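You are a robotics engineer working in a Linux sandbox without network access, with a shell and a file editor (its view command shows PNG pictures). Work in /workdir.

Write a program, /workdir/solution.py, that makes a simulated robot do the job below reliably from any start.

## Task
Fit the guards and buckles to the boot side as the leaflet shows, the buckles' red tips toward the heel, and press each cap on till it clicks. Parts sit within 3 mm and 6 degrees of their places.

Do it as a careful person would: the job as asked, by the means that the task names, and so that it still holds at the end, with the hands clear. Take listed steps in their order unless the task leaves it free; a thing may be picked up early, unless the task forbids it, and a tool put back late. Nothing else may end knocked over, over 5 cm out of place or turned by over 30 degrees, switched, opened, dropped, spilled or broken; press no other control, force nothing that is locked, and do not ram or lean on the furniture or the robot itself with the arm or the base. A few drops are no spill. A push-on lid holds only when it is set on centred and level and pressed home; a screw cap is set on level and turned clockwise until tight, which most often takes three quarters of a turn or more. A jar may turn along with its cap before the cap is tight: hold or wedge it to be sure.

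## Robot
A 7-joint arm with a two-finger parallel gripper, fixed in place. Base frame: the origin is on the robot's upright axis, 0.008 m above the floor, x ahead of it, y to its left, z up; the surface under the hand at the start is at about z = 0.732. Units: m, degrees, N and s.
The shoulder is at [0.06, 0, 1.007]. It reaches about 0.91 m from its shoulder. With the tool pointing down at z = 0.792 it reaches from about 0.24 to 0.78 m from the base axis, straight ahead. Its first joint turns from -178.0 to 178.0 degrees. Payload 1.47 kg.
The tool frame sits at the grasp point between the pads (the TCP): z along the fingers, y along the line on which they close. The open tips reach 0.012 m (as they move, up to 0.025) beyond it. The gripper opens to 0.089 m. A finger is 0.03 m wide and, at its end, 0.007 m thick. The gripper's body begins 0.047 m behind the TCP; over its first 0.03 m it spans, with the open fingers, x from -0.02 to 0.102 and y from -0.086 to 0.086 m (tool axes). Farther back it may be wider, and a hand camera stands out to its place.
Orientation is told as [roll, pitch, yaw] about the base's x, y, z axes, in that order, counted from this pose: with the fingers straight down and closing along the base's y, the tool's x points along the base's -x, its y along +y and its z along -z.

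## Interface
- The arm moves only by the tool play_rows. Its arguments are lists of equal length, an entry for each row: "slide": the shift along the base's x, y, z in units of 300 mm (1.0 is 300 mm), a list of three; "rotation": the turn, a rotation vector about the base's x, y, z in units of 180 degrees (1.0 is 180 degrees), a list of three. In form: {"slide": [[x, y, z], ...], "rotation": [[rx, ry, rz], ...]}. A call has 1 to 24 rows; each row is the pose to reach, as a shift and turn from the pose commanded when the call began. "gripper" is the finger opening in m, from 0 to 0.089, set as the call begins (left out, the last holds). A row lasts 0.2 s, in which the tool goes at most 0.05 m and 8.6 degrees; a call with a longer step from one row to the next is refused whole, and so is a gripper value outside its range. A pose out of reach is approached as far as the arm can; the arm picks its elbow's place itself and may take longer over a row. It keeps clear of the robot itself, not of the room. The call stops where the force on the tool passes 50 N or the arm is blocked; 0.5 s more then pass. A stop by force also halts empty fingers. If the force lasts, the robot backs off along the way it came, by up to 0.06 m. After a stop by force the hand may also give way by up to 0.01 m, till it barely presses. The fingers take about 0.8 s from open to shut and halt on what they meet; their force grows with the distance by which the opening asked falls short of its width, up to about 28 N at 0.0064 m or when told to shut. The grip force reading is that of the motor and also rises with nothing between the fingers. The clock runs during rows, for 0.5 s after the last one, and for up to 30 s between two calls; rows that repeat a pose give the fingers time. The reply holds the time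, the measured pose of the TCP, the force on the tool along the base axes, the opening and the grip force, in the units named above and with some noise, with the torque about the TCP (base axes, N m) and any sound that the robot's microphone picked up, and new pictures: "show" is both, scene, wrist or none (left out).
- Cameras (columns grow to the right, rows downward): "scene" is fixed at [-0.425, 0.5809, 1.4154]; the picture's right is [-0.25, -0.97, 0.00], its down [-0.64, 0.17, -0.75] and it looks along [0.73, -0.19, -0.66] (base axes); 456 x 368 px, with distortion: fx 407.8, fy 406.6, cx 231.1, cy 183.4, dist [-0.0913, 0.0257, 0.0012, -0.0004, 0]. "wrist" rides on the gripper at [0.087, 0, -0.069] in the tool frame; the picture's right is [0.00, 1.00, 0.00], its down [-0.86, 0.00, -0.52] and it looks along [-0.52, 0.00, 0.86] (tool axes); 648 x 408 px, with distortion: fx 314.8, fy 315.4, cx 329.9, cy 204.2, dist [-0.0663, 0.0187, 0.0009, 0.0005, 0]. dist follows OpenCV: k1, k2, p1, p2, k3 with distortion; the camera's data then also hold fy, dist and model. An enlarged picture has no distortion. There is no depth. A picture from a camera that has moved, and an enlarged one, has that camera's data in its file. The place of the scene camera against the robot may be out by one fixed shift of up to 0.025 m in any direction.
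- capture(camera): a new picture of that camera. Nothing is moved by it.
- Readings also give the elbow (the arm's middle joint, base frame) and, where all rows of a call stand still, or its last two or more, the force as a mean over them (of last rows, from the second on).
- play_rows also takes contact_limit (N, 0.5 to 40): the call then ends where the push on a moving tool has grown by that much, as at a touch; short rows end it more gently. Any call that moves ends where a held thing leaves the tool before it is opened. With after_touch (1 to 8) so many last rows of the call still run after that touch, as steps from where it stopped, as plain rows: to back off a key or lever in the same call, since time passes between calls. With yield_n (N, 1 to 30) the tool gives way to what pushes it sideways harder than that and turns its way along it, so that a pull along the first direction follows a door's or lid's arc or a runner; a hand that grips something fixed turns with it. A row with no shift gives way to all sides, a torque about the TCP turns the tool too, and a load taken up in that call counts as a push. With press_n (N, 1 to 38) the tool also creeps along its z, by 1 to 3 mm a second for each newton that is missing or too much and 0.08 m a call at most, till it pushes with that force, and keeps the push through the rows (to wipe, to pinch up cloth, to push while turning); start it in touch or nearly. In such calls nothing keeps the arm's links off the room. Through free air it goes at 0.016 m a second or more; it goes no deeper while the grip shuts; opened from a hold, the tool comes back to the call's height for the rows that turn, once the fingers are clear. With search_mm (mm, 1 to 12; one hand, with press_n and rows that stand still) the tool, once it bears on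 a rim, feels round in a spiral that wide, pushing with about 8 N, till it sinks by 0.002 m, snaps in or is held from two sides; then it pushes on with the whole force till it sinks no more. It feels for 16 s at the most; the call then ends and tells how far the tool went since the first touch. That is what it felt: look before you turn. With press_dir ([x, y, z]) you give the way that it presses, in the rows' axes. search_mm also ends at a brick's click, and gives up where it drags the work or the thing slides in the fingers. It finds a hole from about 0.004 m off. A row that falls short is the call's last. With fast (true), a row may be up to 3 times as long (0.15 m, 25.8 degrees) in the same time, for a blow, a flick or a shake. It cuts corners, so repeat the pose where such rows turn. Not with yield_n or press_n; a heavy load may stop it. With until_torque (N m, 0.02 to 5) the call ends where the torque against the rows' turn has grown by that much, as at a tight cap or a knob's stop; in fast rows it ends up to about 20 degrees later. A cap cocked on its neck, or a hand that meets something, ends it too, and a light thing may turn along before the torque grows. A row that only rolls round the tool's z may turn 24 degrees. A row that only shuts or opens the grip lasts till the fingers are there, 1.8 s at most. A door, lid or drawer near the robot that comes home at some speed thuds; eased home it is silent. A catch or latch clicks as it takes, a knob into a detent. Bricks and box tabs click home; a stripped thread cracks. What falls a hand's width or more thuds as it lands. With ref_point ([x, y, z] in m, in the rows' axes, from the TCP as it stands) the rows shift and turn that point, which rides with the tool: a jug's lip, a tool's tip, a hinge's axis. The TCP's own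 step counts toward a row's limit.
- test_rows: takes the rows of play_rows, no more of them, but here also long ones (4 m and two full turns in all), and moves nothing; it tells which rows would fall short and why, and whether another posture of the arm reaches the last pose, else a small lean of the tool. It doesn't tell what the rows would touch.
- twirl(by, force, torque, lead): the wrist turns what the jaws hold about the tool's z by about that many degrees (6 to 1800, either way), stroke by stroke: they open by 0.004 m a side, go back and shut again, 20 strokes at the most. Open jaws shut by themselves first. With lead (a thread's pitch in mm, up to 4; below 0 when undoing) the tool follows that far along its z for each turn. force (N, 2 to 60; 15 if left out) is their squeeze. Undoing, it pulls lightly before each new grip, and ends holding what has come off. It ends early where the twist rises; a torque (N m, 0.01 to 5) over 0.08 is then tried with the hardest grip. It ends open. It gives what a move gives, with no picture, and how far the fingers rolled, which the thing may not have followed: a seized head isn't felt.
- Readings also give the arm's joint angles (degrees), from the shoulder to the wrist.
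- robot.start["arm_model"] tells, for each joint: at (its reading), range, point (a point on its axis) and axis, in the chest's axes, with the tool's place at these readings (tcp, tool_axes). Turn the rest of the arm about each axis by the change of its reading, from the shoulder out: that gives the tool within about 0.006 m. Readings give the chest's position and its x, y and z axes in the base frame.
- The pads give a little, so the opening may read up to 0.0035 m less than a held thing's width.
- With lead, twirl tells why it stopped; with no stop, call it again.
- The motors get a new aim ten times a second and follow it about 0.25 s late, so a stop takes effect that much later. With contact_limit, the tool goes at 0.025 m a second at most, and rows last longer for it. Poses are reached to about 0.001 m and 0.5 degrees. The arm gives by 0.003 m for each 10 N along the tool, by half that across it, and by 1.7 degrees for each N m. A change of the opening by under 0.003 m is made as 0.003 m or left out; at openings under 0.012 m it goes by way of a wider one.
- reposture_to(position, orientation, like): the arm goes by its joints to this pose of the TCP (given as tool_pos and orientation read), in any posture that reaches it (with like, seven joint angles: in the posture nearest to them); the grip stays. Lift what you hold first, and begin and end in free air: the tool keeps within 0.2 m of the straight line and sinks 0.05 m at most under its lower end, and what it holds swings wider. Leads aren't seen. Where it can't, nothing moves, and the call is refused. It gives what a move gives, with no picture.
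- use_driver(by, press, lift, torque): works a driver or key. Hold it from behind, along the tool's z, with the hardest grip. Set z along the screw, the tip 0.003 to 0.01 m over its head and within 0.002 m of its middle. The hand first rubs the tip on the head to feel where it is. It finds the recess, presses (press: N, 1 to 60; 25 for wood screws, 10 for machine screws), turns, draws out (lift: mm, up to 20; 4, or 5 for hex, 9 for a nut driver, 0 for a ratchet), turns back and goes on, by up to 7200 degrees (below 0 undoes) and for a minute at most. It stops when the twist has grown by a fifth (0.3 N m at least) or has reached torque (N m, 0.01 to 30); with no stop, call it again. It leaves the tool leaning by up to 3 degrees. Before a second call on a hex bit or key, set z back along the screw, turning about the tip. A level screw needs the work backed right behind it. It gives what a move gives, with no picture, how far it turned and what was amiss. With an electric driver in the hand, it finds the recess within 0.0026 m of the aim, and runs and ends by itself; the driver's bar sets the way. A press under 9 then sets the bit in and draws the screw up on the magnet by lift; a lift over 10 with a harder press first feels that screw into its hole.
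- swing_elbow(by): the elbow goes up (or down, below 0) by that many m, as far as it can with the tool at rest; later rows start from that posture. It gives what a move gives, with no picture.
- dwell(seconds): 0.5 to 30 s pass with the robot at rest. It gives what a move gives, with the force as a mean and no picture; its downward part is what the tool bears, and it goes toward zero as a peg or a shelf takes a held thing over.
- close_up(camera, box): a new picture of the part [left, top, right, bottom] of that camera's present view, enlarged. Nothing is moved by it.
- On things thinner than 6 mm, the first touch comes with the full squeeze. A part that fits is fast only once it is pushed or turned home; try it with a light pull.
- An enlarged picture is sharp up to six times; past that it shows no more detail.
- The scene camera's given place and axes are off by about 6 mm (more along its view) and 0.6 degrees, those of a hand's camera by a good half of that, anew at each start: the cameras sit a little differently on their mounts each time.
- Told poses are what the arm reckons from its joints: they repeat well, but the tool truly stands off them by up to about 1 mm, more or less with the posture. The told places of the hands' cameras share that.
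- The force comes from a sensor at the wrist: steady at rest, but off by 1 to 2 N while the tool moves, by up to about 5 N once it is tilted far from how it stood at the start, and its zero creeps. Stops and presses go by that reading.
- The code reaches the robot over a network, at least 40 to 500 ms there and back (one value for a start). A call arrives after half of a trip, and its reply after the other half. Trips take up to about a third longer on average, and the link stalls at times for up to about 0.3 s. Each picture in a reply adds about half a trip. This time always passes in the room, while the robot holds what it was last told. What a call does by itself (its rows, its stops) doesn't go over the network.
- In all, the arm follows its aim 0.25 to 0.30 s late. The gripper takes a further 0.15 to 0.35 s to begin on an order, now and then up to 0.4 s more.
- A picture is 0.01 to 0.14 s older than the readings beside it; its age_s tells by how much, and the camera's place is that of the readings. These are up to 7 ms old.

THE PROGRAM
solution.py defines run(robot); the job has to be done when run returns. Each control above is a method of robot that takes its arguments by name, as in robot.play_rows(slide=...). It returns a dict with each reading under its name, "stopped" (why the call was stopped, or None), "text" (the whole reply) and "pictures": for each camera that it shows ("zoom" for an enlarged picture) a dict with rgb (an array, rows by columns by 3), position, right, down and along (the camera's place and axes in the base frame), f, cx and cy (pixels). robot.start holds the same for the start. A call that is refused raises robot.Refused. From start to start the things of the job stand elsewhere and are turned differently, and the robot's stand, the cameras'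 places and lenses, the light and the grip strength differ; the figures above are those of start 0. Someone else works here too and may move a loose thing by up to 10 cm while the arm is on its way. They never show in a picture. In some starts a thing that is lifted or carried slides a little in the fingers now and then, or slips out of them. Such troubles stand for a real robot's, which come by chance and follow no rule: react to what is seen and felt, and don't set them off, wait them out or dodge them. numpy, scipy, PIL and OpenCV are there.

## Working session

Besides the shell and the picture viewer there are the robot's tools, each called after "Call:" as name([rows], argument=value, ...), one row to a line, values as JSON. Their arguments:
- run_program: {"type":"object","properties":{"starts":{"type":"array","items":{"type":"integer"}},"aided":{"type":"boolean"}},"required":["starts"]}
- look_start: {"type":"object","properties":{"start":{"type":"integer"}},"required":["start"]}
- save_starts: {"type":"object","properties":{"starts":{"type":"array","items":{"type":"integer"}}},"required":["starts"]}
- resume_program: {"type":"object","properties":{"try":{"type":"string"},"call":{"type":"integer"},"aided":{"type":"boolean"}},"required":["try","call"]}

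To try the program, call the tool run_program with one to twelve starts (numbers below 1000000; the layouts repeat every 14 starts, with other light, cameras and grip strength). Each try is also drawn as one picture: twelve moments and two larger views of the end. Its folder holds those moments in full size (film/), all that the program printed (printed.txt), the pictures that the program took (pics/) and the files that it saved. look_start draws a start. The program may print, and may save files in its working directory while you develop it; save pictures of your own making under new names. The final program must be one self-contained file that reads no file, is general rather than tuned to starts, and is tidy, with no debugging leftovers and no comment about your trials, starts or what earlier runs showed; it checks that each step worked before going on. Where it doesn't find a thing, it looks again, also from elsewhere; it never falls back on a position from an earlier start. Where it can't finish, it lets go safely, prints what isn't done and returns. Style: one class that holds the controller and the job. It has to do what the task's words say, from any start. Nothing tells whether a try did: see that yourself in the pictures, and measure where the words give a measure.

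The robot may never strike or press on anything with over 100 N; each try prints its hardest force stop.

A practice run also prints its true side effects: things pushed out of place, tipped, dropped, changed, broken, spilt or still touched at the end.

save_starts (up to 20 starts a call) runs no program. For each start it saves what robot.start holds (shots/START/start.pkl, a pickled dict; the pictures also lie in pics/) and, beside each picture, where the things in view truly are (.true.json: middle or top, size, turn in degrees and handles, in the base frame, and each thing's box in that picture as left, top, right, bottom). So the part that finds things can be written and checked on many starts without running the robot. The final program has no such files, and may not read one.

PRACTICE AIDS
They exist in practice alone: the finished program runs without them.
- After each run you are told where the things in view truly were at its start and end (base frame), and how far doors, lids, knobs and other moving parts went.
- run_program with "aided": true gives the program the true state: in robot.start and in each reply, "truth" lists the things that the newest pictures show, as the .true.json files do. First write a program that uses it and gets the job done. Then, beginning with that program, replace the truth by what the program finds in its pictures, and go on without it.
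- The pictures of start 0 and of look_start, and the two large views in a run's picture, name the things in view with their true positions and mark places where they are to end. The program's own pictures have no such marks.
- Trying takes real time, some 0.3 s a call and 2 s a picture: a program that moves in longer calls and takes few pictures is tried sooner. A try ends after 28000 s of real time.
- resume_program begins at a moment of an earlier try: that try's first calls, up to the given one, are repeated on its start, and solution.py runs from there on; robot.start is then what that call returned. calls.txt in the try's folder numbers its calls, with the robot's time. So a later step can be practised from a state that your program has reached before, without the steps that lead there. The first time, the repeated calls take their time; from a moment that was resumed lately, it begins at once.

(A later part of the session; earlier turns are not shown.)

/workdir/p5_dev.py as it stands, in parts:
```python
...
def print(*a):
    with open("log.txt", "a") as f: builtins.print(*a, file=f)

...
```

View /workdir/runs/035_start138/film.png

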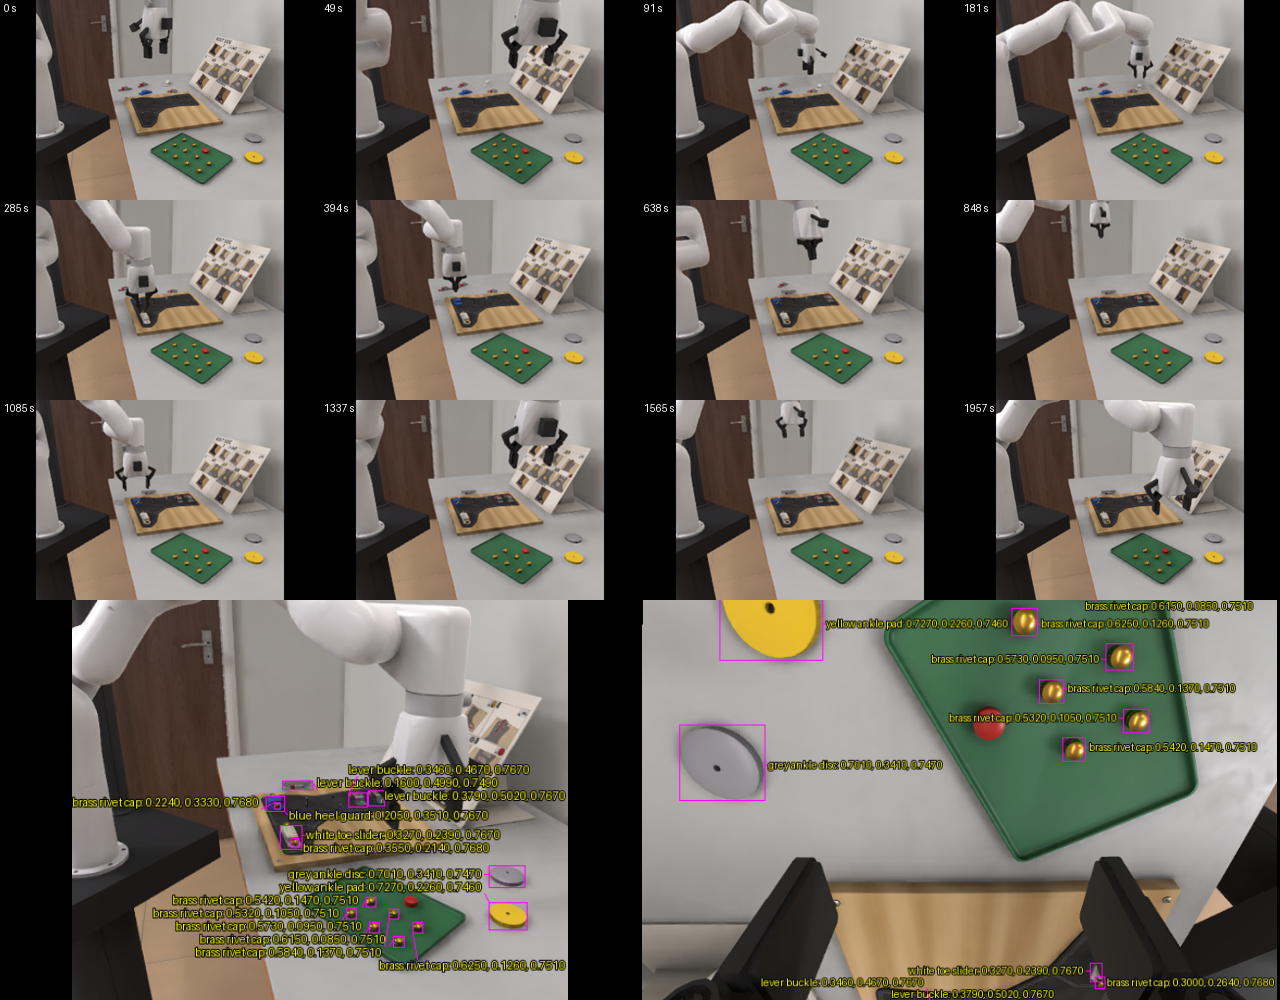

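```bash
cd /workdir && cat lg.sh; grep -n "slipped" runs/035_start138/log.txt; awk '/slipped out/{f=1} f' runs/035_start138/log.txt | head -120 | cut -c1-170
```

```text
#!/bin/bash
# lg.sh RUN from to : condensed log
grep -v "sight\|board boot\|width" runs/$1/log.txt | awk '/examine/{if(++e%3!=0)next}1' | sed 's/  */ /g; s/\] \[[^]]*\] \(share\|score\)/] \1/; s/stopped in row/row/; s/ n [0-9]*$//' | sed -n "${2:-1},${3:-\$}p" | cut -c1-130
238:the buckle slipped out of the fingers; looking again
the buckle slipped out of the fingers; looking again
  [102] c267 sight tray: at [371.1  20.8 -18. ] 30 lean 0 d [34.9 11.6  0. ] [-0. -0. 30.] score 0.94 n 144
  [102] c267 sight yellow ankle pad: at [437.9 191.7 -18. ] 0 lean 0 d [1.2 0.  0. ] [-0.  0.  0.] score 0.92 n 155
  [102] c268 measure yellow ankle pad: at [438.8 192.2 -18.4] 0 lean 0 d [ 0.6  0.5 -0.4] [-0.2 -0.4  0. ] score 0.97 n 155
  [103] c268 sight brass cap: at [352.8   8.7 -14. ] 0 lean 0 d [-0.  -2.4 -0. ] [-0.  0.  0.] score 0.80 n 112
  [103] c269 measure brass cap: at [353.5  10.2 -13.7] -1 lean 0 d [-1.1  0.9  0.3] [-0.1 -0.2 -0.1] share 0.47 score 0.72 n 112
  [104] c269 sight brass cap: at [449.7  11.8 -14. ] 0 lean 0 d [ 2.4 -2.4  0. ] [-0.  0.  0.] score 0.71 n 112
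  [104] c270 measure brass cap: at [449.6  12.6 -14. ] 0 lean 0 d [-0.4  0.3  0. ] [-0.2 -0.2 -0.1] share 0.47 score 0.72 n 112
  [105] c270 sight brass cap: at [373.6 -29.2 -14. ] 0 lean 0 d [ 1.2 -2.4  0. ] [-0.  0.  0.] score 0.76 n 112
  [105] c271 measure brass cap: at [373.7 -27.8 -13.9] -1 lean 0 d [-1.8  1.6  0.1] [-0.4 -0.2 -0.1] share 0.48 score 0.73 n 114
  [106] c271 sight brass cap: at [412.2  -9.5 -14. ] 0 lean 0 d [ 2.4 -3.6  0. ] [-0.  0.  0.] score 0.74 n 112
  [106] c272 measure brass cap: at [411.7  -7.6 -13.9] 1 lean 1 d [-2.6  2.3  0.1] [-0.4 -0.3  0.2] share 0.24 score 0.73 n 112
  [107] c272 sight brass cap: at [391.2  29.4 -14. ] 0 lean 0 d [ 1.2 -1.2  0. ] [-0.  0.  0.] score 0.80 n 112
  [107] c273 measure brass cap: at [391.5  30.4 -13.8] 0 lean 0 d [-0.6  0.6  0.3] [-0.1 -0.2 -0. ] share 0.48 score 0.70 n 112
  [108] c273 sight brass cap: at [429.8  49.2 -14. ] 0 lean 0 d [ 2.4 -2.4  0. ] [-0.  0.  0.] score 0.73 n 112
  [108] c274 measure brass cap: at [429.4  50.5 -13.9] 0 lean 0 d [-1.   0.3  0.1] [-0.  -0.4  0.1] share 0.48 score 0.71 n 112
  [109] c274 sight red cap: at [370.9  68.1 -14. ] 0 lean 0 d [-0.  0.  0.] [-0.  0.  0.] score 0.92 n 108
  [109] c275 measure red cap: at [371.3  68.3 -13.3] 0 lean 0 d [0.2 0.3 0.6] [-0.1 -0.4 -0.1] share 0.38 score 0.68 n 110
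  [110] c276 measure buckle: at [379.9  55.  -14. ] -61 lean 1 d [-0.9 -0.2  0. ] [   0.9    0.  -179.9] score 0.01 n 262
  [111] c276 sight grey ankle disc: at [342.1 261.4 -18. ] 0 lean 0 d [0. 0. 0.] [-0.  0.  0.] score 0.74 n 155
  [111] c277 measure grey ankle disc: at [342.7 260.9 -18.1] 0 lean 0 d [ 0.4  0.2 -0.1] [-0.1 -0.1  0. ] score 0.78 n 155
  [112] c279 sight buckle: at [-39.2 -63.6   0. ] -5 lean 0 d [20.7 10.4  0. ] [-0.  0. -5.] score 0.31 n 263
  [112] c280 measure buckle: at [-39.3 -65.1  -0.3] -5 lean 0 d [ 0.5  0.  -0.3] [ 0.1 -0.4  0.3] score 0.08 n 263
  [113] c281 measure buckle: at [ -8.6 -75.7   0.2] 90 lean 1 d [ 1.6 -1.7  0.2] [-0.6  0.4  4.2] score 0.03 n 263
  [114] c284 sight buckle: at [-298.    14.7  -18. ] 125 lean 0 d [-7.4 10.4  0. ] [ -0.   0. 125.] score 0.54 n 261
  [114] c285 measure buckle: at [-298.5   14.3  -17.9] 125 lean 0 d [-0.   0.6  0.1] [ 0.1 -0.4  0.5] score 0.60 n 261
  [115] c291 examine buckle: at [-33.2 -67.9  -1.6] -180 lean 1 d [-22.8   9.3 -11.6] [  -1.5    0.1 -179.7] score 0.13 n 261
  [116] c291 examine buckle: at [-33.2 -67.9  -1.6] -180 lean 1 d [-22.8   9.3 -11.6] [  -1.5    0.1 -179.7] score 0.13 n 260
  [117] c291 examine buckle: at [-33.2 -67.9  -1.6] -180 lean 1 d [-22.8   9.3 -11.6] [  -1.5    0.1 -179.7] score 0.13 n 227
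  [118] c297 examine buckle: at [-39.  -68.9  -0.2] 178 lean 8 d [  0.8  -3.7 -10.2] [  4.1  12.2 177.9] score 0.14 n 262
  [119] c297 examine buckle: at [-39.  -68.9  -0.2] 178 lean 8 d [  0.8  -3.7 -10.2] [  4.1  12.2 177.9] score 0.14 n 272
  [120] c297 examine buckle: at [-39.  -68.9  -0.2] 178 lean 8 d [  0.8  -3.7 -10.2] [  4.1  12.2 177.9] score 0.14 n 262
  [121] c305 examine buckle: at [371.5  77.6   5. ] -159 lean 100 d [-7.8 21.9  9. ] [  30.8  124.4 -106.7] score 0.03 n 165
  [122] c305 examine buckle: at [371.5  77.6   5. ] -159 lean 100 d [-7.8 21.9  9. ] [  30.8  124.4 -106.7] score 0.03 n 196
  [123] c305 examine buckle: at [371.5  77.6   5. ] -159 lean 100 d [-7.8 21.9  9. ] [  30.8  124.4 -106.7] score 0.03 n 161
  [124] c308 sight buckle: at [-36.6 -63.6   0. ] 0 lean 0 d [20.7 10.4  0. ] [-0.  0.  0.] score 0.30 n 262
  [124] c309 measure buckle: at [-35.7 -62.9   0.6] 0 lean 2 d [0.5 0.3 0.6] [0.4 1.7 0.3] score 0.08 n 263
  [125] c309 sight buckle: at [-15.8 -66.1   0. ] -5 lean 0 d [-10.4   7.4   0. ] [-0.  0. -5.] score 0.26 n 260
  [125] c310 measure buckle: at [-16.1 -64.6   0.3] -1 lean 3 d [0.1 1.4 0.3] [0.3 3.  5.3] score 0.07 n 260
   elbow False [-12.8, -4.6, 64.3, 127.2, 4.8, 54.9, 90.5] [37.1, -2.2, 15.0, 127.6, 0.9, 54.3, 93.4]
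  [126] c315 sight buckle: at [367.1  53.2 -14. ] 10 lean 0 d [ -1.5 -17.8   0. ] [-0. -0. 10.] score 0.27 n 6
  [126] c316 measure buckle: at [366.8  55.1 -14. ] 7 lean 2 d [0.1 1.9 0. ] [ 2.  -0.  -2.6] score 0.00 n 60
  [127] c318 sight buckle: at [348.1  87.1 -18. ] 140 lean 0 d [ 3.  -4.4  0. ] [ -0.   0. 140.] score 0.30 n 143
  [127] c319 measure buckle: at [349.2  86.8 -18. ] -38 lean 0 d [-0.3 -1.4 -0. ] [   0.2   -0.2 -179.4] score 0.04 n 204
  [128] c325 examine buckle: at [342.4  97.1   0.6] -140 lean 77 d [-5.7 11.2  4.6] [ -14.2   95.5 -113.4] score 0.08 n 164
  [129] c325 examine buckle: at [342.4  97.1   0.6] -140 lean 77 d [-5.7 11.2  4.6] [ -14.2   95.5 -113.4] score 0.08 n 179
  [130] c325 examine buckle: at [342.4  97.1   0.6] -140 lean 77 d [-5.7 11.2  4.6] [ -14.2   95.5 -113.4] score 0.08 n 250
survey 672.5 10 ['buckle']
== call 325 seat 7 buckle 672.5
pick buckle 672.5 [-55.   0.  -0.] [ -0.   -0.  -20.1] 34.5 7.1
  [131] c327 measure buckle: at [-297.9   14.4  -17.8] 125 lean 0 d [-0.2 -0.5  0.1] [0.1 0.4 0. ] score 0.73 n 287
   down [-0.05 -0.04  0.04] [110.2, 39.2, -23.5, 99.1, 20.5, 45.9, -6.5] None
   width 20.9 [-0.1, 0.0, 0.2]
  [132] c333 held buckle: at [ -6.2 116.8  32.8] 0 lean 0 d [ 0.1 -0.6 -0.2] [-0.1 -0.1 -0.1] score 0.70 n 187
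  [133] c334 board boot side: at [-0.2 -0.3 -0. ] 0 lean 0 d [-0.2 -0.3 -0. ] [-0. -0.  0.] share 1.00 score 0.00 n 87
   in [-0.09 -0.22  0.03] [-0.5, -0.3, 0.4] [102.8, 41.4, -50.5, 107.5, 40.7, 51.0, 74.3] None
  [133] c337 held buckle: at [ -5.9 117.3   0.1] 0 lean 0 d [0.4 0.8 0.1] [ 0.1  0.2 -0. ] score 0.57 n 193
   seated [0.28 0.6  0.15]
  [134] c341 measure buckle: at [ -6.1 117.2   0.2] 0 lean 0 d [-0.1  0.2  0.2] [-0.1  0.1 -0.2] score 0.67 n 265
== call 341 seat 8 buckle 727.7
no buckle was found; looking again
  [135] c344 sight tray: at [370.4  20.2 -18. ] 30 lean 0 d [34.9 11.6  0. ] [-0. -0. 30.] score 0.93 n 144
  [135] c344 sight yellow ankle pad: at [437.4 192.  -18. ] 0 lean 0 d [0.  1.2 0. ] [-0.  0.  0.] score 0.91 n 154
  [135] c345 measure yellow ankle pad: at [438.8 192.3 -18.4] 0 lean 0 d [ 0.7  0.7 -0.3] [-0.1 -0.1  0. ] score 0.97 n 154
  [136] c345 sight brass cap: at [449.9  11.4 -14. ] 0 lean 0 d [ 2.4 -2.4  0. ] [-0.  0.  0.] score 0.75 n 112
  [136] c346 measure brass cap: at [449.8  12.6 -14. ] 0 lean 0 d [-0.6  0.7  0. ] [-0.2 -0.3 -0. ] share 0.46 score 0.75 n 112
  [137] c346 sight brass cap: at [374.  -28.7 -14. ] 0 lean 0 d [ 1.2 -2.4  0. ] [-0.  0.  0.] score 0.71 n 112
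  [137] c347 measure brass cap: at [373.8 -27.8 -13.9] 0 lean 0 d [-1.4  1.4  0.1] [-0.3 -0.4  0. ] share 0.50 score 0.74 n 112
  [138] c347 sight brass cap: at [411.3  -8.8 -14. ] 0 lean 0 d [ 1.2 -2.4  0. ] [-0.  0.  0.] score 0.74 n 112
  [138] c348 measure brass cap: at [411.8  -7.6 -13.9] 0 lean 0 d [0.4 0.1 0.1] [-0.3 -0.3  0.1] share 0.46 score 0.76 n 112
  [139] c348 sight brass cap: at [391.3  28.8 -14. ] 0 lean 0 d [ 1.2 -2.4  0. ] [-0.  0.  0.] score 0.78 n 109
  [139] c349 measure brass cap: at [391.6  30.5 -13.8] 0 lean 0 d [-0.8  0.8  0.2] [-0.1 -0.2  0.2] share 0.47 score 0.70 n 112
  [140] c349 sight brass cap: at [353.1   9.2 -14. ] 0 lean 0 d [ 0.  -2.4  0. ] [-0.  0.  0.] score 0.80 n 112
  [140] c350 measure brass cap: at [353.6  10.3 -13.7] 0 lean 0 d [-1.3  1.3  0.3] [-0.  -0.2  0.2] share 0.51 score 0.76 n 112
  [141] c350 sight brass cap: at [428.6  49.8 -14. ] 0 lean 0 d [ 1.2 -1.2 -0. ] [-0.  0.  0.] score 0.77 n 111
  [141] c351 measure brass cap: at [429.6  50.7 -13.7] 1 lean 0 d [-0.3  0.4  0.3] [ 0.  -0.4  0.6] share 0.45 score 0.71 n 114
  [142] c351 sight red cap: at [370.9  67.4 -14. ] 0 lean 0 d [ 0.  -1.2  0. ] [-0.  0.  0.] score 0.92 n 107
  [142] c352 measure red cap: at [371.4  68.4 -13.4] 0 lean 0 d [0.3 0.4 0.6] [-0.1 -0.3 -0.4] share 0.35 score 0.64 n 108
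  [143] c352 sight buckle: at [378.3  54.5 -14. ] 120 lean 0 d [  5.9 -11.8   0. ] [ -0.   0. 120.] score 0.25 n 262
  [143] c353 measure buckle: at [379.8  54.2 -13.9] -61 lean 1 d [-0.8 -0.2  0.1] [  -1.     0.  -179.4] score 0.01 n 262
  [144] c353 sight grey ankle disc: at [342.8 260.8 -18. ] 0 lean 0 d [ 0.  -1.2  0. ] [-0.  0.  0.] score 0.70 n 155
  [144] c354 measure grey ankle disc: at [342.8 261.  -18.1] 0 lean 0 d [-0.1  0.4 -0.1] [-0.1 -0.1  0. ] score 0.75 n 155
  [145] c356 sight buckle: at [-39.7 -63.9   0. ] -5 lean 0 d [20.7 10.4  0. ] [-0.  0. -5.] score 0.28 n 263
  [145] c357 measure buckle: at [-40.5 -65.5  -0.3] 0 lean 0 d [-0.5 -0.3 -0.3] [ 0.2 -0.4  5.2] score 0.08 n 261
  [146] c358 measure buckle: at [-10.6 -77.5   0.1] 80 lean 0 d [ 0.  -0.2  0.1] [ 0.2  0.4 -2. ] score 0.03 n 264
  [147] c367 examine buckle: at [-33.6 -67.7  -4.2] -179 lean 14 d [-22.7   9.8 -14.2] [  21.9   -0.7 -178. ] score 0.12 n 239
  [148] c367 examine buckle: at [-33.6 -67.7  -4.2] -179 lean 14 d [-22.7   9.8 -14.2] [  21.9   -0.7 -178. ] score 0.12 n 259
  [149] c367 examine buckle: at [-33.6 -67.7  -4.2] -179 lean 14 d [-22.7   9.8 -14.2] [  21.9   -0.7 -178. ] score 0.12 n 213
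  [150] c373 examine buckle: at [367.1  59.8 -11.3] -60 lean 103 d [-12.2   5.   -7.3] [-103.1   27.5  -42.1] score 0.03 n 182
  [151] c373 examine buckle: at [367.1  59.8 -11.3] -60 lean 103 d [-12.2   5.   -7.3] [-103.1   27.5  -42.1] score 0.03 n 173
  [152] c373 examine buckle: at [367.1  59.8 -11.3] -60 lean 103 d [-12.2   5.   -7.3] [-103.1   27.5  -42.1] score 0.03 n 153
   elbow False [78.1, -2.2, -25.5, 127.3, -1.1, 54.7, 95.2] [54.2, -2.0, -1.9, 127.3, 0.0, 54.6, 94.3]
  [153] c383 examine buckle: at [-36.  -67.7   2.1] -180 lean 8 d [ 4.  -2.4 -7.9] [  -0.3  -12.8 -179.3] score 0.13 n 261
  [154] c383 examine buckle: at [-36.  -67.7   2.1] -180 lean 8 d [ 4.  -2.4 -7.9] [  -0.3  -12.8 -179.3] score 0.13 n 272
  [155] c383 examine buckle: at [-36.  -67.7   2.1] -180 lean 8 d [ 4.  -2.4 -7.9] [  -0.3  -12.8 -179.3] score 0.13 n 262
  [156] c386 sight buckle: at [-17.4 -65.1   0. ] -5 lean 0 d [-11.8   8.9   0. ] [-0.  0. -5.] score 0.28 n 260
  [156] c387 measure buckle: at [-18.  -65.9   0. ] -7 lean 0 d [-0.4 -0.4  0. ] [ 0.2 -0.3 -1.2] score 0.04 n 260
  [157] c387 sight buckle: at [-37.9 -64.1   0. ] 0 lean 0 d [19.2 10.4  0. ] [-0.  0.  0.] score 0.36 n 262
  [157] c388 measure buckle: at [-36.  -65.8   0.2] -5 lean 1 d [ 1.2 -2.6  0.2] [ 0.6  1.  -3.7] score 0.08 n 263
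  [158] c391 sight buckle: at [366.1  54.3 -14. ] 10 lean 0 d [ -1.5 -17.8   0. ] [-0. -0. 10.] score 0.26 n 29
  [158] c392 measure buckle: at [365.8  56.2 -14. ] 7 lean 2 d [-1.8  1.1 -0. ] [ 2.2 -0.  -0.7] score 0.08 n 63
  [159] c394 sight buckle: at [349.5  86.7 -18. ] 140 lean 0 d [ 4.4 -4.4  0. ] [ -0.   0. 140.] score 0.32 n 155
  [159] c395 measure buckle: at [348.6  86.5 -18. ] -38 lean 0 d [0.  0.8 0. ] [  -0.    -0.4 -176.6] score 0.03 n 202
  [160] c401 examine buckle: at [344.3  99.3   1.2] -126 lean 79 d [-4.8 12.3  5.2] [  -5.    94.4 -101.9] score 0.09 n 133
  [161] c401 examine buckle: at [344.3  99.3   1.2] -126 lean 79 d [-4.8 12.3  5.2] [  -5.    94.4 -101.9] score 0.09 n 180
  [162] c401 examine buckle: at [344.3  99.3   1.2] -126 lean 79 d [-4.8 12.3  5.2] [  -5.    94.4 -101.9] score 0.09 n 244
survey 926.8 9 ['buckle']
== call 401 seat 8 buckle 926.8
no buckle was found; looking again
   elbow False [74.7, -2.3, -22.2, 127.5, -1.1, 54.5, 95.5] [54.2, -2.0, -1.9, 127.4, -0.2, 54.6, 94.6]
  [163] c406 sight tray: at [370.5  20.6 -18. ] 30 lean 0 d [34.9 11.6  0. ] [-0. -0. 30.] score 0.94 n 144
  [163] c406 sight yellow ankle pad: at [438.  191.5 -18. ] 0 lean 0 d [ 1.2 -0.   0. ] [-0.  0.  0.] score 0.92 n 155
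  [163] c407 measure yellow ankle pad: at [438.8 192.2 -18.3] 0 lean 0 d [ 0.7  0.6 -0.3] [-0.2 -0.3  0. ] score 0.97 n 155
  [164] c407 sight brass cap: at [449.   11.7 -14. ] 0 lean 0 d [ 1.2 -2.4 -0. ] [-0.  0.  0.] score 0.71 n 112
  [164] c408 measure brass cap: at [449.7  12.6 -13.9] 0 lean 0 d [0.1 0.4 0.1] [-0.1 -0.3 -0. ] share 0.46 score 0.69 n 112
  [165] c408 sight brass cap: at [373.  -29.5 -14. ] 0 lean 0 d [ 0.  -2.4  0. ] [-0.  0.  0.] score 0.77 n 112
  [165] c409 measure brass cap: at [373.7 -27.7 -13.8] 0 lean 0 d [3.  2.3 0.2] [-0.4 -0.2 -0.3] share 0.12 score 0.72 n 114
  [166] c409 sight brass cap: at [411.6  -9.7 -14. ] 0 lean 0 d [ 1.2 -2.4 -0. ] [-0.  0.  0.] score 0.78 n 112
  [166] c410 measure brass cap: at [411.7  -7.6 -13.9] 0 lean 0 d [-2.1  2.   0.1] [-0.3 -0.4 -0.2] share 0.48 score 0.71 n 112
  [167] c410 sight brass cap: at [353.3   9.7 -14. ] 0 lean 0 d [-0.  -1.2  0. ] [-0.  0.  0.] score 0.79 n 112
```

```bash
cd /workdir && sed -n 260,290p runs/035_start138/calls.txt | cut -c1-150; ls runs/035_start138/pics | sed -n 95,125p | tr '\n' ' '; cat p2_models.py
```

```text
260 475.8 s close_up
261 477.3 s play_rows
262 479.5 s play_rows
263 481.3 s play_rows
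264 483.0 s play_rows
265 486.0 s play_rows
266 492.1 s play_rows
267 492.6 s capture
268 493.4 s close_up
269 494.1 s close_up
270 494.8 s close_up
271 495.6 s close_up
272 496.3 s close_up
273 497.1 s close_up
274 497.8 s close_up
275 498.6 s close_up
276 499.6 s close_up
277 500.4 s close_up
278 503.5 s play_rows
279 504.0 s capture
280 504.8 s close_up
281 505.7 s close_up
282 512.0 s play_rows
283 513.7 s play_rows
284 514.2 s capture
285 515.0 s close_up
286 518.4 s play_rows
287 518.9 s close_up
288 522.9 s play_rows
289 523.4 s close_up
290 527.4 s play_rows
080_wrist.json 080_wrist.png 081_zoom.json 081_zoom.png 082_zoom.json 082_zoom.png 083_zoom.json 083_zoom.png 084_zoom.json 084_zoom.png 085_zoom.json 085_zoom.png 086_zoom.json 086_zoom.png 088_zoom.json 088_zoom.png 089_zoom.json 089_zoom.png 090_zoom.json 090_zoom.png 091_zoom.json 091_zoom.png 092_zoom.json 092_zoom.png 093_zoom.json 093_zoom.png 094_zoom.json 094_zoom.png 095_zoom.json 095_zoom.png 096_zoom.json # ---------------------------------------------------------------- the things
# The board's frame: the foot of the ankle post, x toward the toe, y up the shaft.

def shape(name, edges, size, cues=(), period=0, grips=(), hides=(), snaps=False, offset=0, soft=False):
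    """A kind of thing.

    size: half its length, half its width, its height. period: the turn that repeats it (0: round).
    cues: patches that give it away, each as colour weights, width and least contrast.
    grips: its width in the jaws, crosswise and lengthwise. hides: boxes that hide its own edges.
    offset: how far from the fingers' middle it is held. soft: it squashes in them.
    """
    x, y, z = size
    boxes, core = [((-x, -y, 0), (x, y, z))], at(z=5)
    if len(grips) == 2:
        across, along = np.divide(grips, 2)
        boxes, core = [((-along, -across, 0), (along, across, z)), ((-x, -y, 0), (x, y, 3.5))], at(z=9)
        hides = [((0.8 - along, 0.6 - across, 1), (along - 0.8, across - 0.6, z - 2.2)),
                 ((6 - x, 0.5 - y, 0.5), (x - 6, y - 0.5, 2.5))]
    return SimpleNamespace(name=name, edges=np.vstack(edges), size=size, boxes=boxes, core=core,
                           cues=cues, period=period, grips=grips, hides=hides,
                           snaps=snaps, offset=offset, soft=soft)


def solids_of(things):
    return [(thing.frame, box) for thing in things for box in thing.kind.boxes]


def squashed(kind, width):
    """A soft thing as it looks between jaws that stand this far apart."""
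    edges = kind.edges.copy()
    edges[:, [1, 4]] *= width / kind.grips[0]
    return SimpleNamespace(**{**vars(kind), "edges": edges})


def cap(name, radius, tint, contrast, offset):
    edges = [circle(radius - 0.46, 7.46, shows=SKYLINE & TOP, rounding=0.46),
             circle(radius, 7.53, shows=WALL), circle(radius, 4.25, shows=WALL),
             circle(radius, 0, shows=FOOT), flanks(radius, 7.5),
             circle(3.05, -0.3, count=24, shows=UNDER), circle(2.3, 0.5, count=24, shows=UNDER)]
    dome = 0.55 * radius
    return shape(name, edges, (radius, radius, 10), [(tint, 2 * radius, contrast)], grips=(2 * radius,),
                 hides=[((-dome, -dome, 1), (dome, dome, 9))], snaps=True, offset=offset)


def leaflet_edges():
    """The sheet's border, its lowest row of panels and the two dark pictures in them."""
    flat = np.vstack([outline([(-207, 4), (204, 4), (204, 95), (-207, 95)], 0, spacing=14, trim=4),
                      outline([(64, 12), (134, 12), (134, 81), (64, 81)], 0, spacing=7, trim=4),
                      outline([(-151, 23), (-70, 12), (-54, 76), (-137, 88)], 0, spacing=7, trim=4)])
    return [np.hstack([*(apply(LEAFLET_LEAN, flat[:, k:k + 3]) for k in (0, 3, 6)), flat[:, 9:]])]


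TABLE, WOOD, TRAY_FLOOR = -18, -3, -14
WOOD_BOX = ((-107, -109, TABLE), (219, 218, WOOD))
BOOT_CORNERS = [(-83, -89), (192, -89), (199, -57), (167, -30), (97, -2), (59, 38),
                (52, 98), (67, 190), (-78, 198), (-75, 128), (-61, 38), (-87, -32)]
TRAY_RIM = [box for s in (-1, 1) for box in (((91 * s, -72, 0), (97 * s, 72, 8.5)),
                                             ((-97, 66 * s, 0), (97, 72 * s, 8.5)))]
LEAFLET_LEAN = pose(roll=60.5)
LEAFLET_BOX = ((-218, -10, -150), (218, 305, 8))
RED, GOLD, GREEN, BLUE = (1, -2, 1), (0, 1, -1), (-0.6, 1, -0.4), (-1, 0, 1)
DARK, GREY, WHITE = (-1, 0, 0), (-0.5, 0, 1), (0.3, 0.3, 0.4)

BOOT = shape("boot side",
             [outline(BOOT_CORNERS, z, spacing=4, trim=13, shows=shows, shade=1)
              for z, shows in ((-0.8, SKYLINE), (-2.7, WALL))],
             (199, 198, 0), [(DARK, 140, 0.3)], period=360)
LEAFLET = shape("leaflet", leaflet_edges(), (210, 146, 258))
TRAY = shape("tray",
             [outline(rectangle(-97, 97, 72), z, spacing=4, trim=12, shows=shows)
              for z, shows in ((8.5, SKYLINE), (0, WALL))],
             (97, 72, 8.5), [(GREEN, 150, 0.1)], period=180)
SLIDER = shape("white toe slider",
               [flange(46.05, 12.05, 3.3, 6.05, 37), block(-25, 25, 11.1, 13.1, 2),
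                ribs(range(-20, 21, 8), 8, 13.65, 14.55)],
               (46, 12, 14.3), [(WHITE, 26, 0.03)], period=180, grips=(22, 50))
GUARD = shape("blue heel guard",
              [flange(36.05, 15.05, 3.35, 6.05, 27), block(-14.8, 14.8, 13.95, 13.6, 2.85),
               ribs((-10, 0, 10), 11, 13.7, 14.6)],
              (36, 15, 14.4), [(BLUE, 32, 0.25)], period=180, grips=(28, 30))
BUCKLE = shape("buckle",
               [flange(37.05, 10.55, 3.6, 4.05, 28),
                block(-8.2, 16.2, 10.5, 14.4, 1.35), block(-16.6, -8.2, 10.4, 14.7, 1),
                *(outline(rectangle(x - 1.14, x + 1.14, 7), 15.35, trim=0.4, shade=1) for x in (-3, 2, 7))],
               (37, 10.5, 15), [(RED, 12, 0.25)], period=360, grips=(20.5, 33))
PAD = shape("yellow ankle pad",
            [circle(25.95, 7.5, count=90, shows=RIM), circle(25.95, 0.5, count=90, shows=FOOT),
             circle(2.53, 7.5, count=24, shade=1)],
            (26, 26, 8), [(GOLD, 52, 0.2)], grips=(52,), soft=True)
DISC = shape("grey ankle disc",
             [circle(27.95, 6.54, count=90, shows=RIM), circle(27.95, 0, count=90, shows=FOOT),
              circle(2.54, 10.07, count=24, shade=1)],
             (28, 28, 10), [(DARK, 5, 0.1), (GREY, 56, 0.2)], grips=(56,))
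CAP = cap("brass cap", 6.5, GOLD, 0.2, offset=8)
RED_CAP = cap("red cap", 10, RED, 0.25, offset=0)
PARTS = (GUARD, PAD, CAP, RED_CAP, BUCKLE, SLIDER, DISC)


def leaflet_steps(board):
    """The seats in the leaflet's order: what goes where, over how high a post, and on what."""
    def seat(kind, x, y, z=0.0, post=8.5, base=None):
        return SimpleNamespace(kind=kind, frame=board @ at(x, y, z), post=post - z, base=base,
                               name=f"the {kind.name} at ({x}, {y}) mm from the ankle",
                               done=False, clicked=False, mishaps=0)

    def with_caps(parts):
        seats = [seat(kind, x, y) for kind, x, y, _ in parts]
        return seats + [seat(CAP, x + end, y, 4, base=base)
                        for base, (_, x, y, hole) in zip(seats, parts) for end in (-hole, hole)]

    pad = seat(PAD, 0, 0, post=23.1)
    disc = seat(DISC, 0, 0, 8, 23.1, pad)
    return (with_caps([(SLIDER, 132, -65, 37), (GUARD, -35, -64, 27)])
            + with_caps([(BUCKLE, -6, y, 28) for y in (165, 117, 69)])
            + [pad, disc, seat(RED_CAP, 0, 0, 18.5, 23.1, disc)])
```

```bash
cd /workdir && cat p1_geom.py p3_vis.py
```

```text
"""Fit the guards, buckles and caps to the boot side, in the leaflet's order.

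Things are found by fitting edge models to the hand camera's pictures.
Poses are 4x4 matrices in metres; the shapes of things are given in millimetres.
A solid is a pair: a pose and a box (two opposite corners, mm).
"""
from contextlib import suppress
from itertools import product
from types import SimpleNamespace

import cv2
import numpy as np
from scipy.spatial.transform import Rotation

MM = 0.001
UP = np.array([0.0, 0.0, 1.0])
LEVEL = np.eye(4)
inv, norm = np.linalg.inv, np.linalg.norm


# ---------------------------------------------------------------- poses

def pose(place=(0, 0, 0), yaw=0.0, pitch=0.0, roll=0.0):
    matrix = np.eye(4)
    matrix[:3, :3] = Rotation.from_euler("xyz", [roll, pitch, yaw], degrees=True).as_matrix()
    matrix[:3, 3] = place
    return matrix


def nudge(change):
    """The pose for a shift (mm) and a rotation vector (degrees), six numbers in all."""
    matrix = np.eye(4)
    matrix[:3, :3] = cv2.Rodrigues(np.radians(np.asarray(change[3:6], float)))[0]
    matrix[:3, 3] = np.multiply(change[:3], MM)
    return matrix


def at(x=0.0, y=0.0, z=0.0, **turn):
    """A pose whose place is given in millimetres."""
    return pose(np.multiply([x, y, z], MM), **turn)


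def raised(frame, millimetres):
    return at(z=millimetres) @ frame


def apply(frame, points):
    return np.asarray(points, float) @ frame[:3, :3].T + frame[:3, 3]


def unit(vectors):
    return vectors / (norm(vectors, axis=-1, keepdims=True) + 1e-12)


def grid(ticks):
    return np.stack(np.meshgrid(*ticks), -1).reshape(-1, len(ticks))


def wrap(angle):
    return (angle + 180) % 360 - 180


def heading(frame):
    return np.degrees(np.arctan2(frame[1, 0] - frame[0, 1], frame[0, 0] + frame[1, 1]))


def lean(frame):
    return np.degrees(np.arccos(np.clip(frame[2, 2], -1, 1)))


def pitch_of(frame):
    return np.degrees(np.arctan2(frame[0, 2], frame[2, 2]))


def upright(frame):
    return pose(frame[:3, 3], heading(frame))


def apart(first, second):
    """The level distance (mm) between two poses."""
    return norm(first[:2, 3] - second[:2, 3]) / MM


def gap(points, solid):
    """The least distance (mm) from the points to a solid; below zero where they enter it."""
    frame, box = solid
    beyond = np.abs(apply(inv(frame), points) / MM - np.mean(box, 0)) - np.ptp(box, axis=0) / 2
    return (norm(np.maximum(beyond, 0), axis=-1) + np.minimum(beyond.max(-1), 0)).min()


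# ---------------------------------------------------------------- edge models
# An edge sample is a row: point, tangent, outward normal, rounding, shows, shade.
# shows: when it can be seen, by whether the thing's top and the wall beside it face the camera.
# shade: +1 if the picture gets lighter along the normal, -1 if darker, 0 if either.

TOP, UNDER, WALL = 0b1100, 0b0011, 0b1010
RIM, FOOT, SKYLINE = TOP | WALL, UNDER | WALL, TOP ^ WALL


def samples(points, tangents, shows=TOP, rounding=0.0, shade=0):
    tangents = np.broadcast_to(unit(tangents), points.shape)
    extra = np.tile([rounding * MM, shows, shade], (len(points), 1))
    return np.hstack([points * MM, tangents, np.cross(tangents, UP), extra])


def line(start, end, z, spacing=1.5, trim=0.5, **style):
    start, end = np.array([*start, z], float), np.array([*end, z], float)
    length = norm(end - start)
    along = np.linspace(trim, length - trim, max(2, round((length - 2 * trim) / spacing)))
    return samples(start + np.outer(along / length, end - start), end - start, **style)


def outline(corners, z, **style):
    """The sides of a polygon whose corners run anticlockwise."""
    return np.vstack([line(a, b, z, **style) for a, b in zip(corners, np.roll(corners, -1, 0))])


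def circle(radius, z, x=0, count=48, **style):
    angles = (np.arange(count) + 0.5) * 2 * np.pi / count
    spokes = np.column_stack([np.cos(angles), np.sin(angles), np.zeros(count)])
    return samples([x, 0, z] + radius * spokes, np.cross(UP, spokes), **style)


def flanks(radius, top):
    """The two straight sides of an upright cylinder, wherever it is seen from."""
    return np.array([[0, 0, z * MM, *UP, 0.8 * side, 0.6 * side, 0, radius * MM, TOP | UNDER, 0]
                     for z in np.linspace(0.7, top - 0.7, 9) for side in (-1, 1)])


def rectangle(x0, x1, half_width):
    return [(x0, -half_width), (x1, -half_width), (x1, half_width), (x0, half_width)]


def flange(x, y, top, cut, hole):
    """A plate, reaching x and y each way, with cut corners and a hole near each end."""
    half = [(x - cut, -y), (x, cut - y), (x, y - cut), (x - cut, y)]
    corners = np.vstack([half, np.negative(half)])
    return np.vstack([outline(corners, top, trim=1.3, shows=RIM),
                      outline(corners, 0, spacing=4, trim=1.3, shows=FOOT),
                      *(circle(2.55, z, end, count=24, shows=shows)
                        for end in (-hole, hole) for z, shows in ((top, TOP), (0, UNDER)))])


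def ribs(places, half_width, foot, top):
    return np.vstack([outline(rectangle(x - 1.14, x + 1.14, half_width), z,
                              trim=1, shows=TOP & WALL, shade=shade)
                      for x in places for z, shade in ((top, -1), (foot, 1))])


def block(x0, x1, half_width, top, rounding):
    """The skyline of a rounded block on a flange, and its upright edges, which count from the side."""
    core = rectangle(x0 + rounding, x1 - rounding, half_width - rounding)
    uprights = [[x * MM, y * MM, z * MM, *UP, *side, -1.6, rounding * MM, WALL, 0]
                for (x, y), side in zip(core, rectangle(-1, 1, 1)) for z in np.linspace(4.5, 12.5, 8)]
    return np.vstack([outline(core, top - rounding, rounding=rounding, shows=SKYLINE), uprights])


# ---------------------------------------------------------------- vision

def lens_of(picture):
    return np.array([[picture["f"], 0, picture["cx"]],
                     [0, picture.get("fy", picture["f"]), picture["cy"]], [0, 0, 1]])


def make_view(picture, mount_error):
    """An undistorted picture with its camera's pose, as told and as corrected."""
    left, _, right = np.linalg.svd(np.array([picture[k] for k in ("right", "down", "along")]).T)
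    told = pose(picture["position"])
    told[:3, :3] = left @ right
    lens = lens_of(picture)
    rgb = cv2.GaussianBlur(np.asarray(picture["rgb"], np.float32), (0, 0), 0.6)
    if "dist" in picture:
        rgb = cv2.undistort(rgb, lens, np.array(picture["dist"], float))
    return SimpleNamespace(rgb=rgb, told=told, camera=told @ mount_error, lens=lens,
                           size=np.array(rgb.shape[1::-1]), blinds=[])


def project(view, points):
    scaled = apply(inv(view.camera), points) @ view.lens.T
    return scaled[..., :2] / np.maximum(scaled[..., 2:], 1e-4)


def on_level(view, pixel, height):
    """The point at this height that shows at a pixel."""
    ray = view.camera[:3, :3] @ inv(view.lens) @ [*pixel, 1]
    return view.camera[:3, 3] + ray * (height - view.camera[2, 3]) / min(ray[2], -1e-3)


def pixels_per_mm(view, points):
    return MM * view.lens[0, 0] / np.median(apply(inv(view.camera), points)[..., 2])


def colours(image, pixels):
    return cv2.remap(image, np.float32(pixels), None, cv2.INTER_LINEAR, borderMode=cv2.BORDER_REPLICATE)


def in_sight(view, points, blinds=()):
    """Which points lie in the picture with no solid in front of them."""
    pixels = project(view, points)
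    seen = ((pixels > 3) & (pixels < view.size - 4)).all(-1)
    for frame, box in [*view.blinds, *blinds]:
        eye = apply(inv(frame), view.camera[:3, 3])
        rays = apply(inv(frame), points) - eye + 1e-12
        first, second = ((np.array(corner) * MM - eye) / rays for corner in box)
        enter, leave = np.minimum(first, second).max(-1), np.maximum(first, second).min(-1)
        seen &= (enter > leave) | (enter > 0.998) | (leave < 0)
    return seen


def visible_edges(view, kind, frame):
    """The edge samples that show when a thing has this pose, and their normals in the picture."""
    edges = kind.edges.copy()
    to_eye = unit(apply(inv(frame), view.camera[:3, 3]) - edges[:, :3])
    facing = 2 * (to_eye[:, 2] > 0) + ((to_eye * edges[:, 6:9]).sum(1) > 0)
    across = unit(np.cross(edges[:, 3:6], to_eye))
    across *= np.sign((across * edges[:, 6:9]).sum(1, keepdims=True))
    edges[:, :3] += across * edges[:, 9:10]
    edges[:, 6:9] = across
    shows = edges[:, 10].astype(int)
    edge_on = ((shows == TOP) | (shows == UNDER)) & (abs(to_eye[:, 2]) < 0.2)
    edges = edges[((shows >> facing) % 2 == 1) & ~edge_on]
    edges = edges[in_sight(view, apply(frame, edges[:, :3]), [(frame, box) for box in kind.hides])]
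    pixels, ahead, outside = (project(view, apply(frame, edges[:, :3] + 1e-5 * step))
                              for step in (0, edges[:, 3:6], edges[:, 6:9]))
    normals = unit(ahead - pixels)[:, ::-1] * [1, -1]
    return edges, normals * np.sign((normals * (outside - pixels)).sum(1, keepdims=True))


def match_edges(view, kind, frame, reach):
    """For each visible sample, the likeliest edge in the picture within reach (mm) across it."""
    edges, normals = visible_edges(view, kind, frame)
    if not len(edges):
        return None
    points = apply(frame, edges[:, :3])
    pixels = project(view, points)
    span = max(2.0, reach * pixels_per_mm(view, points))
    step = max(0.5, span / 12)
    offsets = np.arange(-round(span / step) - 2, round(span / step) + 3) * step
    image = cv2.GaussianBlur(view.rgb, (0, 0), 0.6 * step) if step > 1 else view.rgb
    probes = pixels[:, None] + offsets[:, None] * normals[:, None]
    tangents = normals[:, None, ::-1] * [1, -1]
    profile = sum(colours(image, probes + k * tangents) for k in (-1.5, 0, 1.5)) / 3
    slope = profile[:, 2:] - profile[:, :-2]
    shade = edges[:, 11:12]
    strength = np.where(shade == 0, norm(slope, axis=2), 1.7 * shade * slope.mean(2))
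    before, here, after = strength[:, :-2], strength[:, 1:-1], strength[:, 2:]
    peaks = np.where((here >= before) & (here > after) & (here > 2.5), here, 0)
    best = (np.sqrt(peaks) * np.exp(-(offsets[2:-2] / span) ** 2)).argmax(1)
    before, here, after, peak = (a[np.arange(len(best)), best] for a in (before, here, after, peaks))
    fraction = 0.5 * (before - after) / np.minimum(before - 2 * here + after, -1e-6)
    shift = offsets[best + 2] + step * np.clip(fraction, -0.5, 0.5)
    return SimpleNamespace(view=view, points=edges[:, :3], normals=normals, span=span,
                           found=pixels + shift[:, None] * normals, weight=peak / (peak + 8))


def fit(views, kind, placed, spread, reaches):
    """Fit numbers, spread about zero, so that placed(numbers, view) lays a thing on its edges.

    Returns the numbers and the share of the visible samples that lie on an edge.
    """
    def errors(scaled):
        return np.concatenate([
            ((project(m.view, apply(placed(scaled * spread, m.view), m.points)) - m.found)
             * m.normals).sum(1) / (0.2 * m.span) for m in matches])

    scaled, prior = np.zeros(len(spread)), np.eye(len(spread))
    for reach in reaches:
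        matches = [match_edges(view, kind, placed(scaled * spread, view), reach) for view in views]
        matches = [m for m in matches if m]
        if sum(len(m.points) for m in matches) < 12:
            return scaled * spread, 0.0
        trust = np.concatenate([m.weight for m in matches])
        error = errors(scaled)
        slopes = np.column_stack([(errors(scaled + 1e-3 * d) - error) / 1e-3 for d in prior])
        for softness in (3, 2, 1, 1, 1):
            weighted = slopes.T * trust / (1 + (error / softness) ** 2)
            scaled = scaled - np.linalg.solve(weighted @ slopes + prior, weighted @ error + scaled)
            error = errors(scaled)
    return scaled * spread, np.mean((np.abs(error) < 2) & (trust > 0))


def refine(views, kind, frame, spread, reaches):
    """Settle a thing's pose, which is good to about spread (mm and degrees, in its own axes)."""
    change, share = fit(views, kind, lambda x, _: frame @ nudge(x), spread, reaches)
    return frame @ nudge(change), share


def edge_directions(view, scale):
    """The shrunk picture's edge directions, as vectors of twice their angle, and its projection."""
    small = cv2.resize(view.rgb, None, fx=scale, fy=scale, interpolation=cv2.INTER_AREA)
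    gx, gy = (cv2.Sobel(small, cv2.CV_32F, *order) / 8 for order in ((1, 0), (0, 1)))
    xx, yy, xy = (cv2.GaussianBlur(np.einsum("ijk,ijk->ij", a, b), (0, 0), 0.6)
                  for a, b in ((gx, gx), (gy, gy), (gx, gy)))
    shrink = np.array([[scale, 0, (scale - 1) / 2], [0, scale, (scale - 1) / 2], [0, 0, 1]])
    return (np.dstack([xx - yy, 2 * xy]) / (xx + yy + 20)[..., None],
            shrink @ view.lens @ inv(view.camera)[:3])


def sweep(views, kind, seeds, spans, cell, axes=LEVEL, every=1):
    """Shift each seed pose along the axes by up to spans, in steps of cell (mm).

    Gives for each the pose at which the pictures' edges run most like the thing's, and that
    likeness, the best first. Edges count for less the more of them run the same way.
    """
    fields = [edge_directions(view, 1 / np.clip(cell * pixels_per_mm(view, seeds[0][:3, 3]), 1, 40))
              for view in views]
    shifts = grid([np.arange(-(span // cell), span // cell + 1) for span in spans])
    shifts = shifts * cell * MM @ axes[:3, :3].T
    stray = 0.05 * norm(shifts / MM, axis=1) / max(*spans, 1)
    results = []
    for seed in seeds:
        total, count = 0, 0
        for view, (field, projection) in zip(views, fields):
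            edges, normals = (rows[::every] for rows in visible_edges(view, kind, seed))
            if len(edges):
                u, v, w = (np.float32(projection[:, :3] @ shifts.T)[..., None]
                           + np.float32(apply(projection @ seed, edges[:, :3]).T)[:, None])
                found = cv2.remap(field, u / w, v / w, cv2.INTER_LINEAR).reshape(len(shifts), -1)
                x, y = np.float32(normals.T)
                ways = np.column_stack([x * x - y * y, 2 * x * y])
                rarity = 1 - ways @ ways.mean(0)
                total += found @ (ways * rarity[:, None]).ravel() / max(rarity.mean(), 0.6)
                count += len(edges)
        scores = total / max(count, 0.15 * len(kind.edges) * len(views) / every) - stray
        results.append((pose(shifts[scores.argmax()]) @ seed, scores.max()))
    return sorted(results, key=lambda result: -result[1])


def turned(frame, kind):
    return [frame @ pose(yaw=yaw) for yaw in range(0, max(kind.period, 1), 5)]


def tumbled(point, kind):
    """All the ways in which a thing may lie after a fall, with its core at this point."""
    if kind.period:
        turns = product(range(0, 180, 6), (-24, -12, 0, 12, 24), range(-100, 101, 20))
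    else:
        turns = [(yaw, tilt, 0) for tilt in range(0, 181 if kind.snaps else 61, 12)
                 for yaw in np.linspace(0, 360, 1 + int(30 * np.sin(np.radians(tilt))), False)]
    return [pose(point, *turn) @ inv(kind.core) for turn in turns]


def by_red_tip(views, frame):
    """A buckle's pose, turned round if its red tip shows at the other end."""
    ends = apply(frame, np.array([[[-12.5, 0, 13], [12.5, 0, 13]]]) * MM)
    tip, tail = np.mean([np.log(colours(v.rgb, project(v, ends))[0] + 12) @ RED for v in views], 0)
    return frame @ pose(yaw=180) if tail > tip + 0.25 else frame


def locate(views, kind, seeds, spans, spread, axes=LEVEL):
    """Sweep and refine the seeds in order till one fits well enough; the best pose and its merit."""
    cell = 0.7 if kind.size[0] > 12 else 0.25
    best, best_merit = seeds[0], 0.0
    for seed in seeds:
        found, _ = sweep(views, kind, [seed], spans, cell, axes)[0]
        if kind is BUCKLE:
            found = by_red_tip(views, found)
        found, share = refine(views, kind, found, spread, np.multiply(cell, (2.4, 1.6, 1, 0.7, 0.5)))
        merit = share * sweep(views, kind, [found], (0, 0, 0), 0.6 * cell)[0][1]
        if merit > 1.05 * best_merit:
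            best, best_merit = found, merit
        if merit > 0.42:
            break
    return best, best_merit


def meeting_point(views, points):
    """The point nearest to the lines of sight from each view through its own point."""
    rays = [unit(point - view.camera[:3, 3]) for view, point in zip(views, points)]
    across = [np.eye(3) - np.outer(ray, ray) for ray in rays]
    return np.linalg.solve(sum(across), sum(map(np.dot, across, points)))


def locate_fallen(views, kind, point):
    """The pose and merit of a thing that lies anyhow near a point.

    The views may disagree a little about its place, so each one judges the candidates alone.
    """
    span, cell = 6 + kind.size[0] / 2, min(2, kind.size[0] / 6.5)
    spread = np.array([1, 1, 1, 3, 3, 3 if kind.period else 0.01])
    verdicts = []
    for group in [views] + [[view] for view in views if kind.snaps]:
        middle, leeway = point, 3 if group is views else 12
        for spans, step in (((span, span, 9), cell), ((2.1 * cell,) * 3, cell / 3)):
            ranked = sweep(group, kind, tumbled(middle, kind), spans, step, every=len(kind.edges) // 100)
            middle = (ranked[0][0] @ kind.core)[:3, 3]
            for seed, _ in ranked[:8 * len(group)]:
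                frame, _ = locate(group, kind, [seed], (cell / 2,) * 3, 2 * spread)
                verdicts.append([locate([view], kind, [frame], (leeway, leeway, 0), spread / 2)
                                 for view in views])
    frames, merits = zip(*max(verdicts, key=lambda verdict: sum(merit for _, merit in verdict)))
    core = frames[np.argmax(merits)] @ kind.core
    core[:3, 3] = meeting_point(views, [(frame @ kind.core)[:3, 3] for frame in frames])
    return core @ inv(kind.core), np.mean(merits)


def blobs(view, weights, width, contrast, depth):
    """The pixels of the spots that stand out in this tint and width (mm), the plainest first."""
    size = width * MM * view.lens[0, 0] / depth
    tint = cv2.GaussianBlur(np.log(view.rgb + 12) @ np.float32(weights), (0, 0), 1)
    tint = cv2.morphologyEx(tint, cv2.MORPH_TOPHAT, np.ones((2 * round(0.8 * size) + 5,) * 2))
    tint = cv2.GaussianBlur(tint, (0, 0), size / 4)
    peaks = tint == cv2.dilate(tint, np.ones((2 * round(0.6 * size) + 5,) * 2))
    rows, columns = np.nonzero(peaks & (tint > contrast))
    return np.column_stack([columns, rows])[np.argsort(-tint[rows, columns])]
```

```bash
cd /workdir && ls runs/035_start138/pics | grep wrist.png | tr '\n' ' '; python3 -c "
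import cv2,glob,numpy as np
fs=sorted(glob.glob('runs/035_start138/pics/*wrist.png'))
fs=[f for f in fs if 112<=int(f.split('/')[-1][:3])<=135][:4]
print(fs)
ims=[cv2.imread(f) for f in fs]
while len(ims)<4: ims.append(ims[0]*0)
cv2.imwrite('m.png',np.vstack([np.hstack(ims[:2]),np.hstack(ims[2:])]))
"
```

```text
000_wrist.png 004_wrist.png 006_wrist.png 009_wrist.png 012_wrist.png 014_wrist.png 017_wrist.png 019_wrist.png 022_wrist.png 044_wrist.png 057_wrist.png 080_wrist.png 103_wrist.png 114_wrist.png 133_wrist.png 154_wrist.png 178_wrist.png 207_wrist.png 238_wrist.png 265_wrist.png 289_wrist.png 307_wrist.png 319_wrist.png 324_wrist.png 342_wrist.png 352_wrist.png 359_wrist.png 362_wrist.png 380_wrist.png 390_wrist.png 403_wrist.png 408_wrist.png 426_wrist.png 436_wrist.png 441_wrist.png 444_wrist.png 457_wrist.png 469_wrist.png 474_wrist.png 491_wrist.png 501_wrist.png 506_wrist.png 509_wrist.png 520_wrist.png 532_wrist.png 537_wrist.png 553_wrist.png 564_wrist.png 569_wrist.png 572_wrist.png 575_wrist.png 587_wrist.png 592_wrist.png 607_wrist.png 619_wrist.png 624_wrist.png 627_wrist.png 637_wrist.png 649_wrist.png 655_wrist.png 672_wrist.png 681_wrist.png 686_wrist.png 689_wrist.png 702_wrist.png 714_wrist.png 719_wrist.png 736_wrist.png 745_wrist.png 750_wrist.png 753_wrist.png ['runs/035_start138/pics/114_wrist.png', 'runs/035_start138/pics/133_wrist.png']
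```

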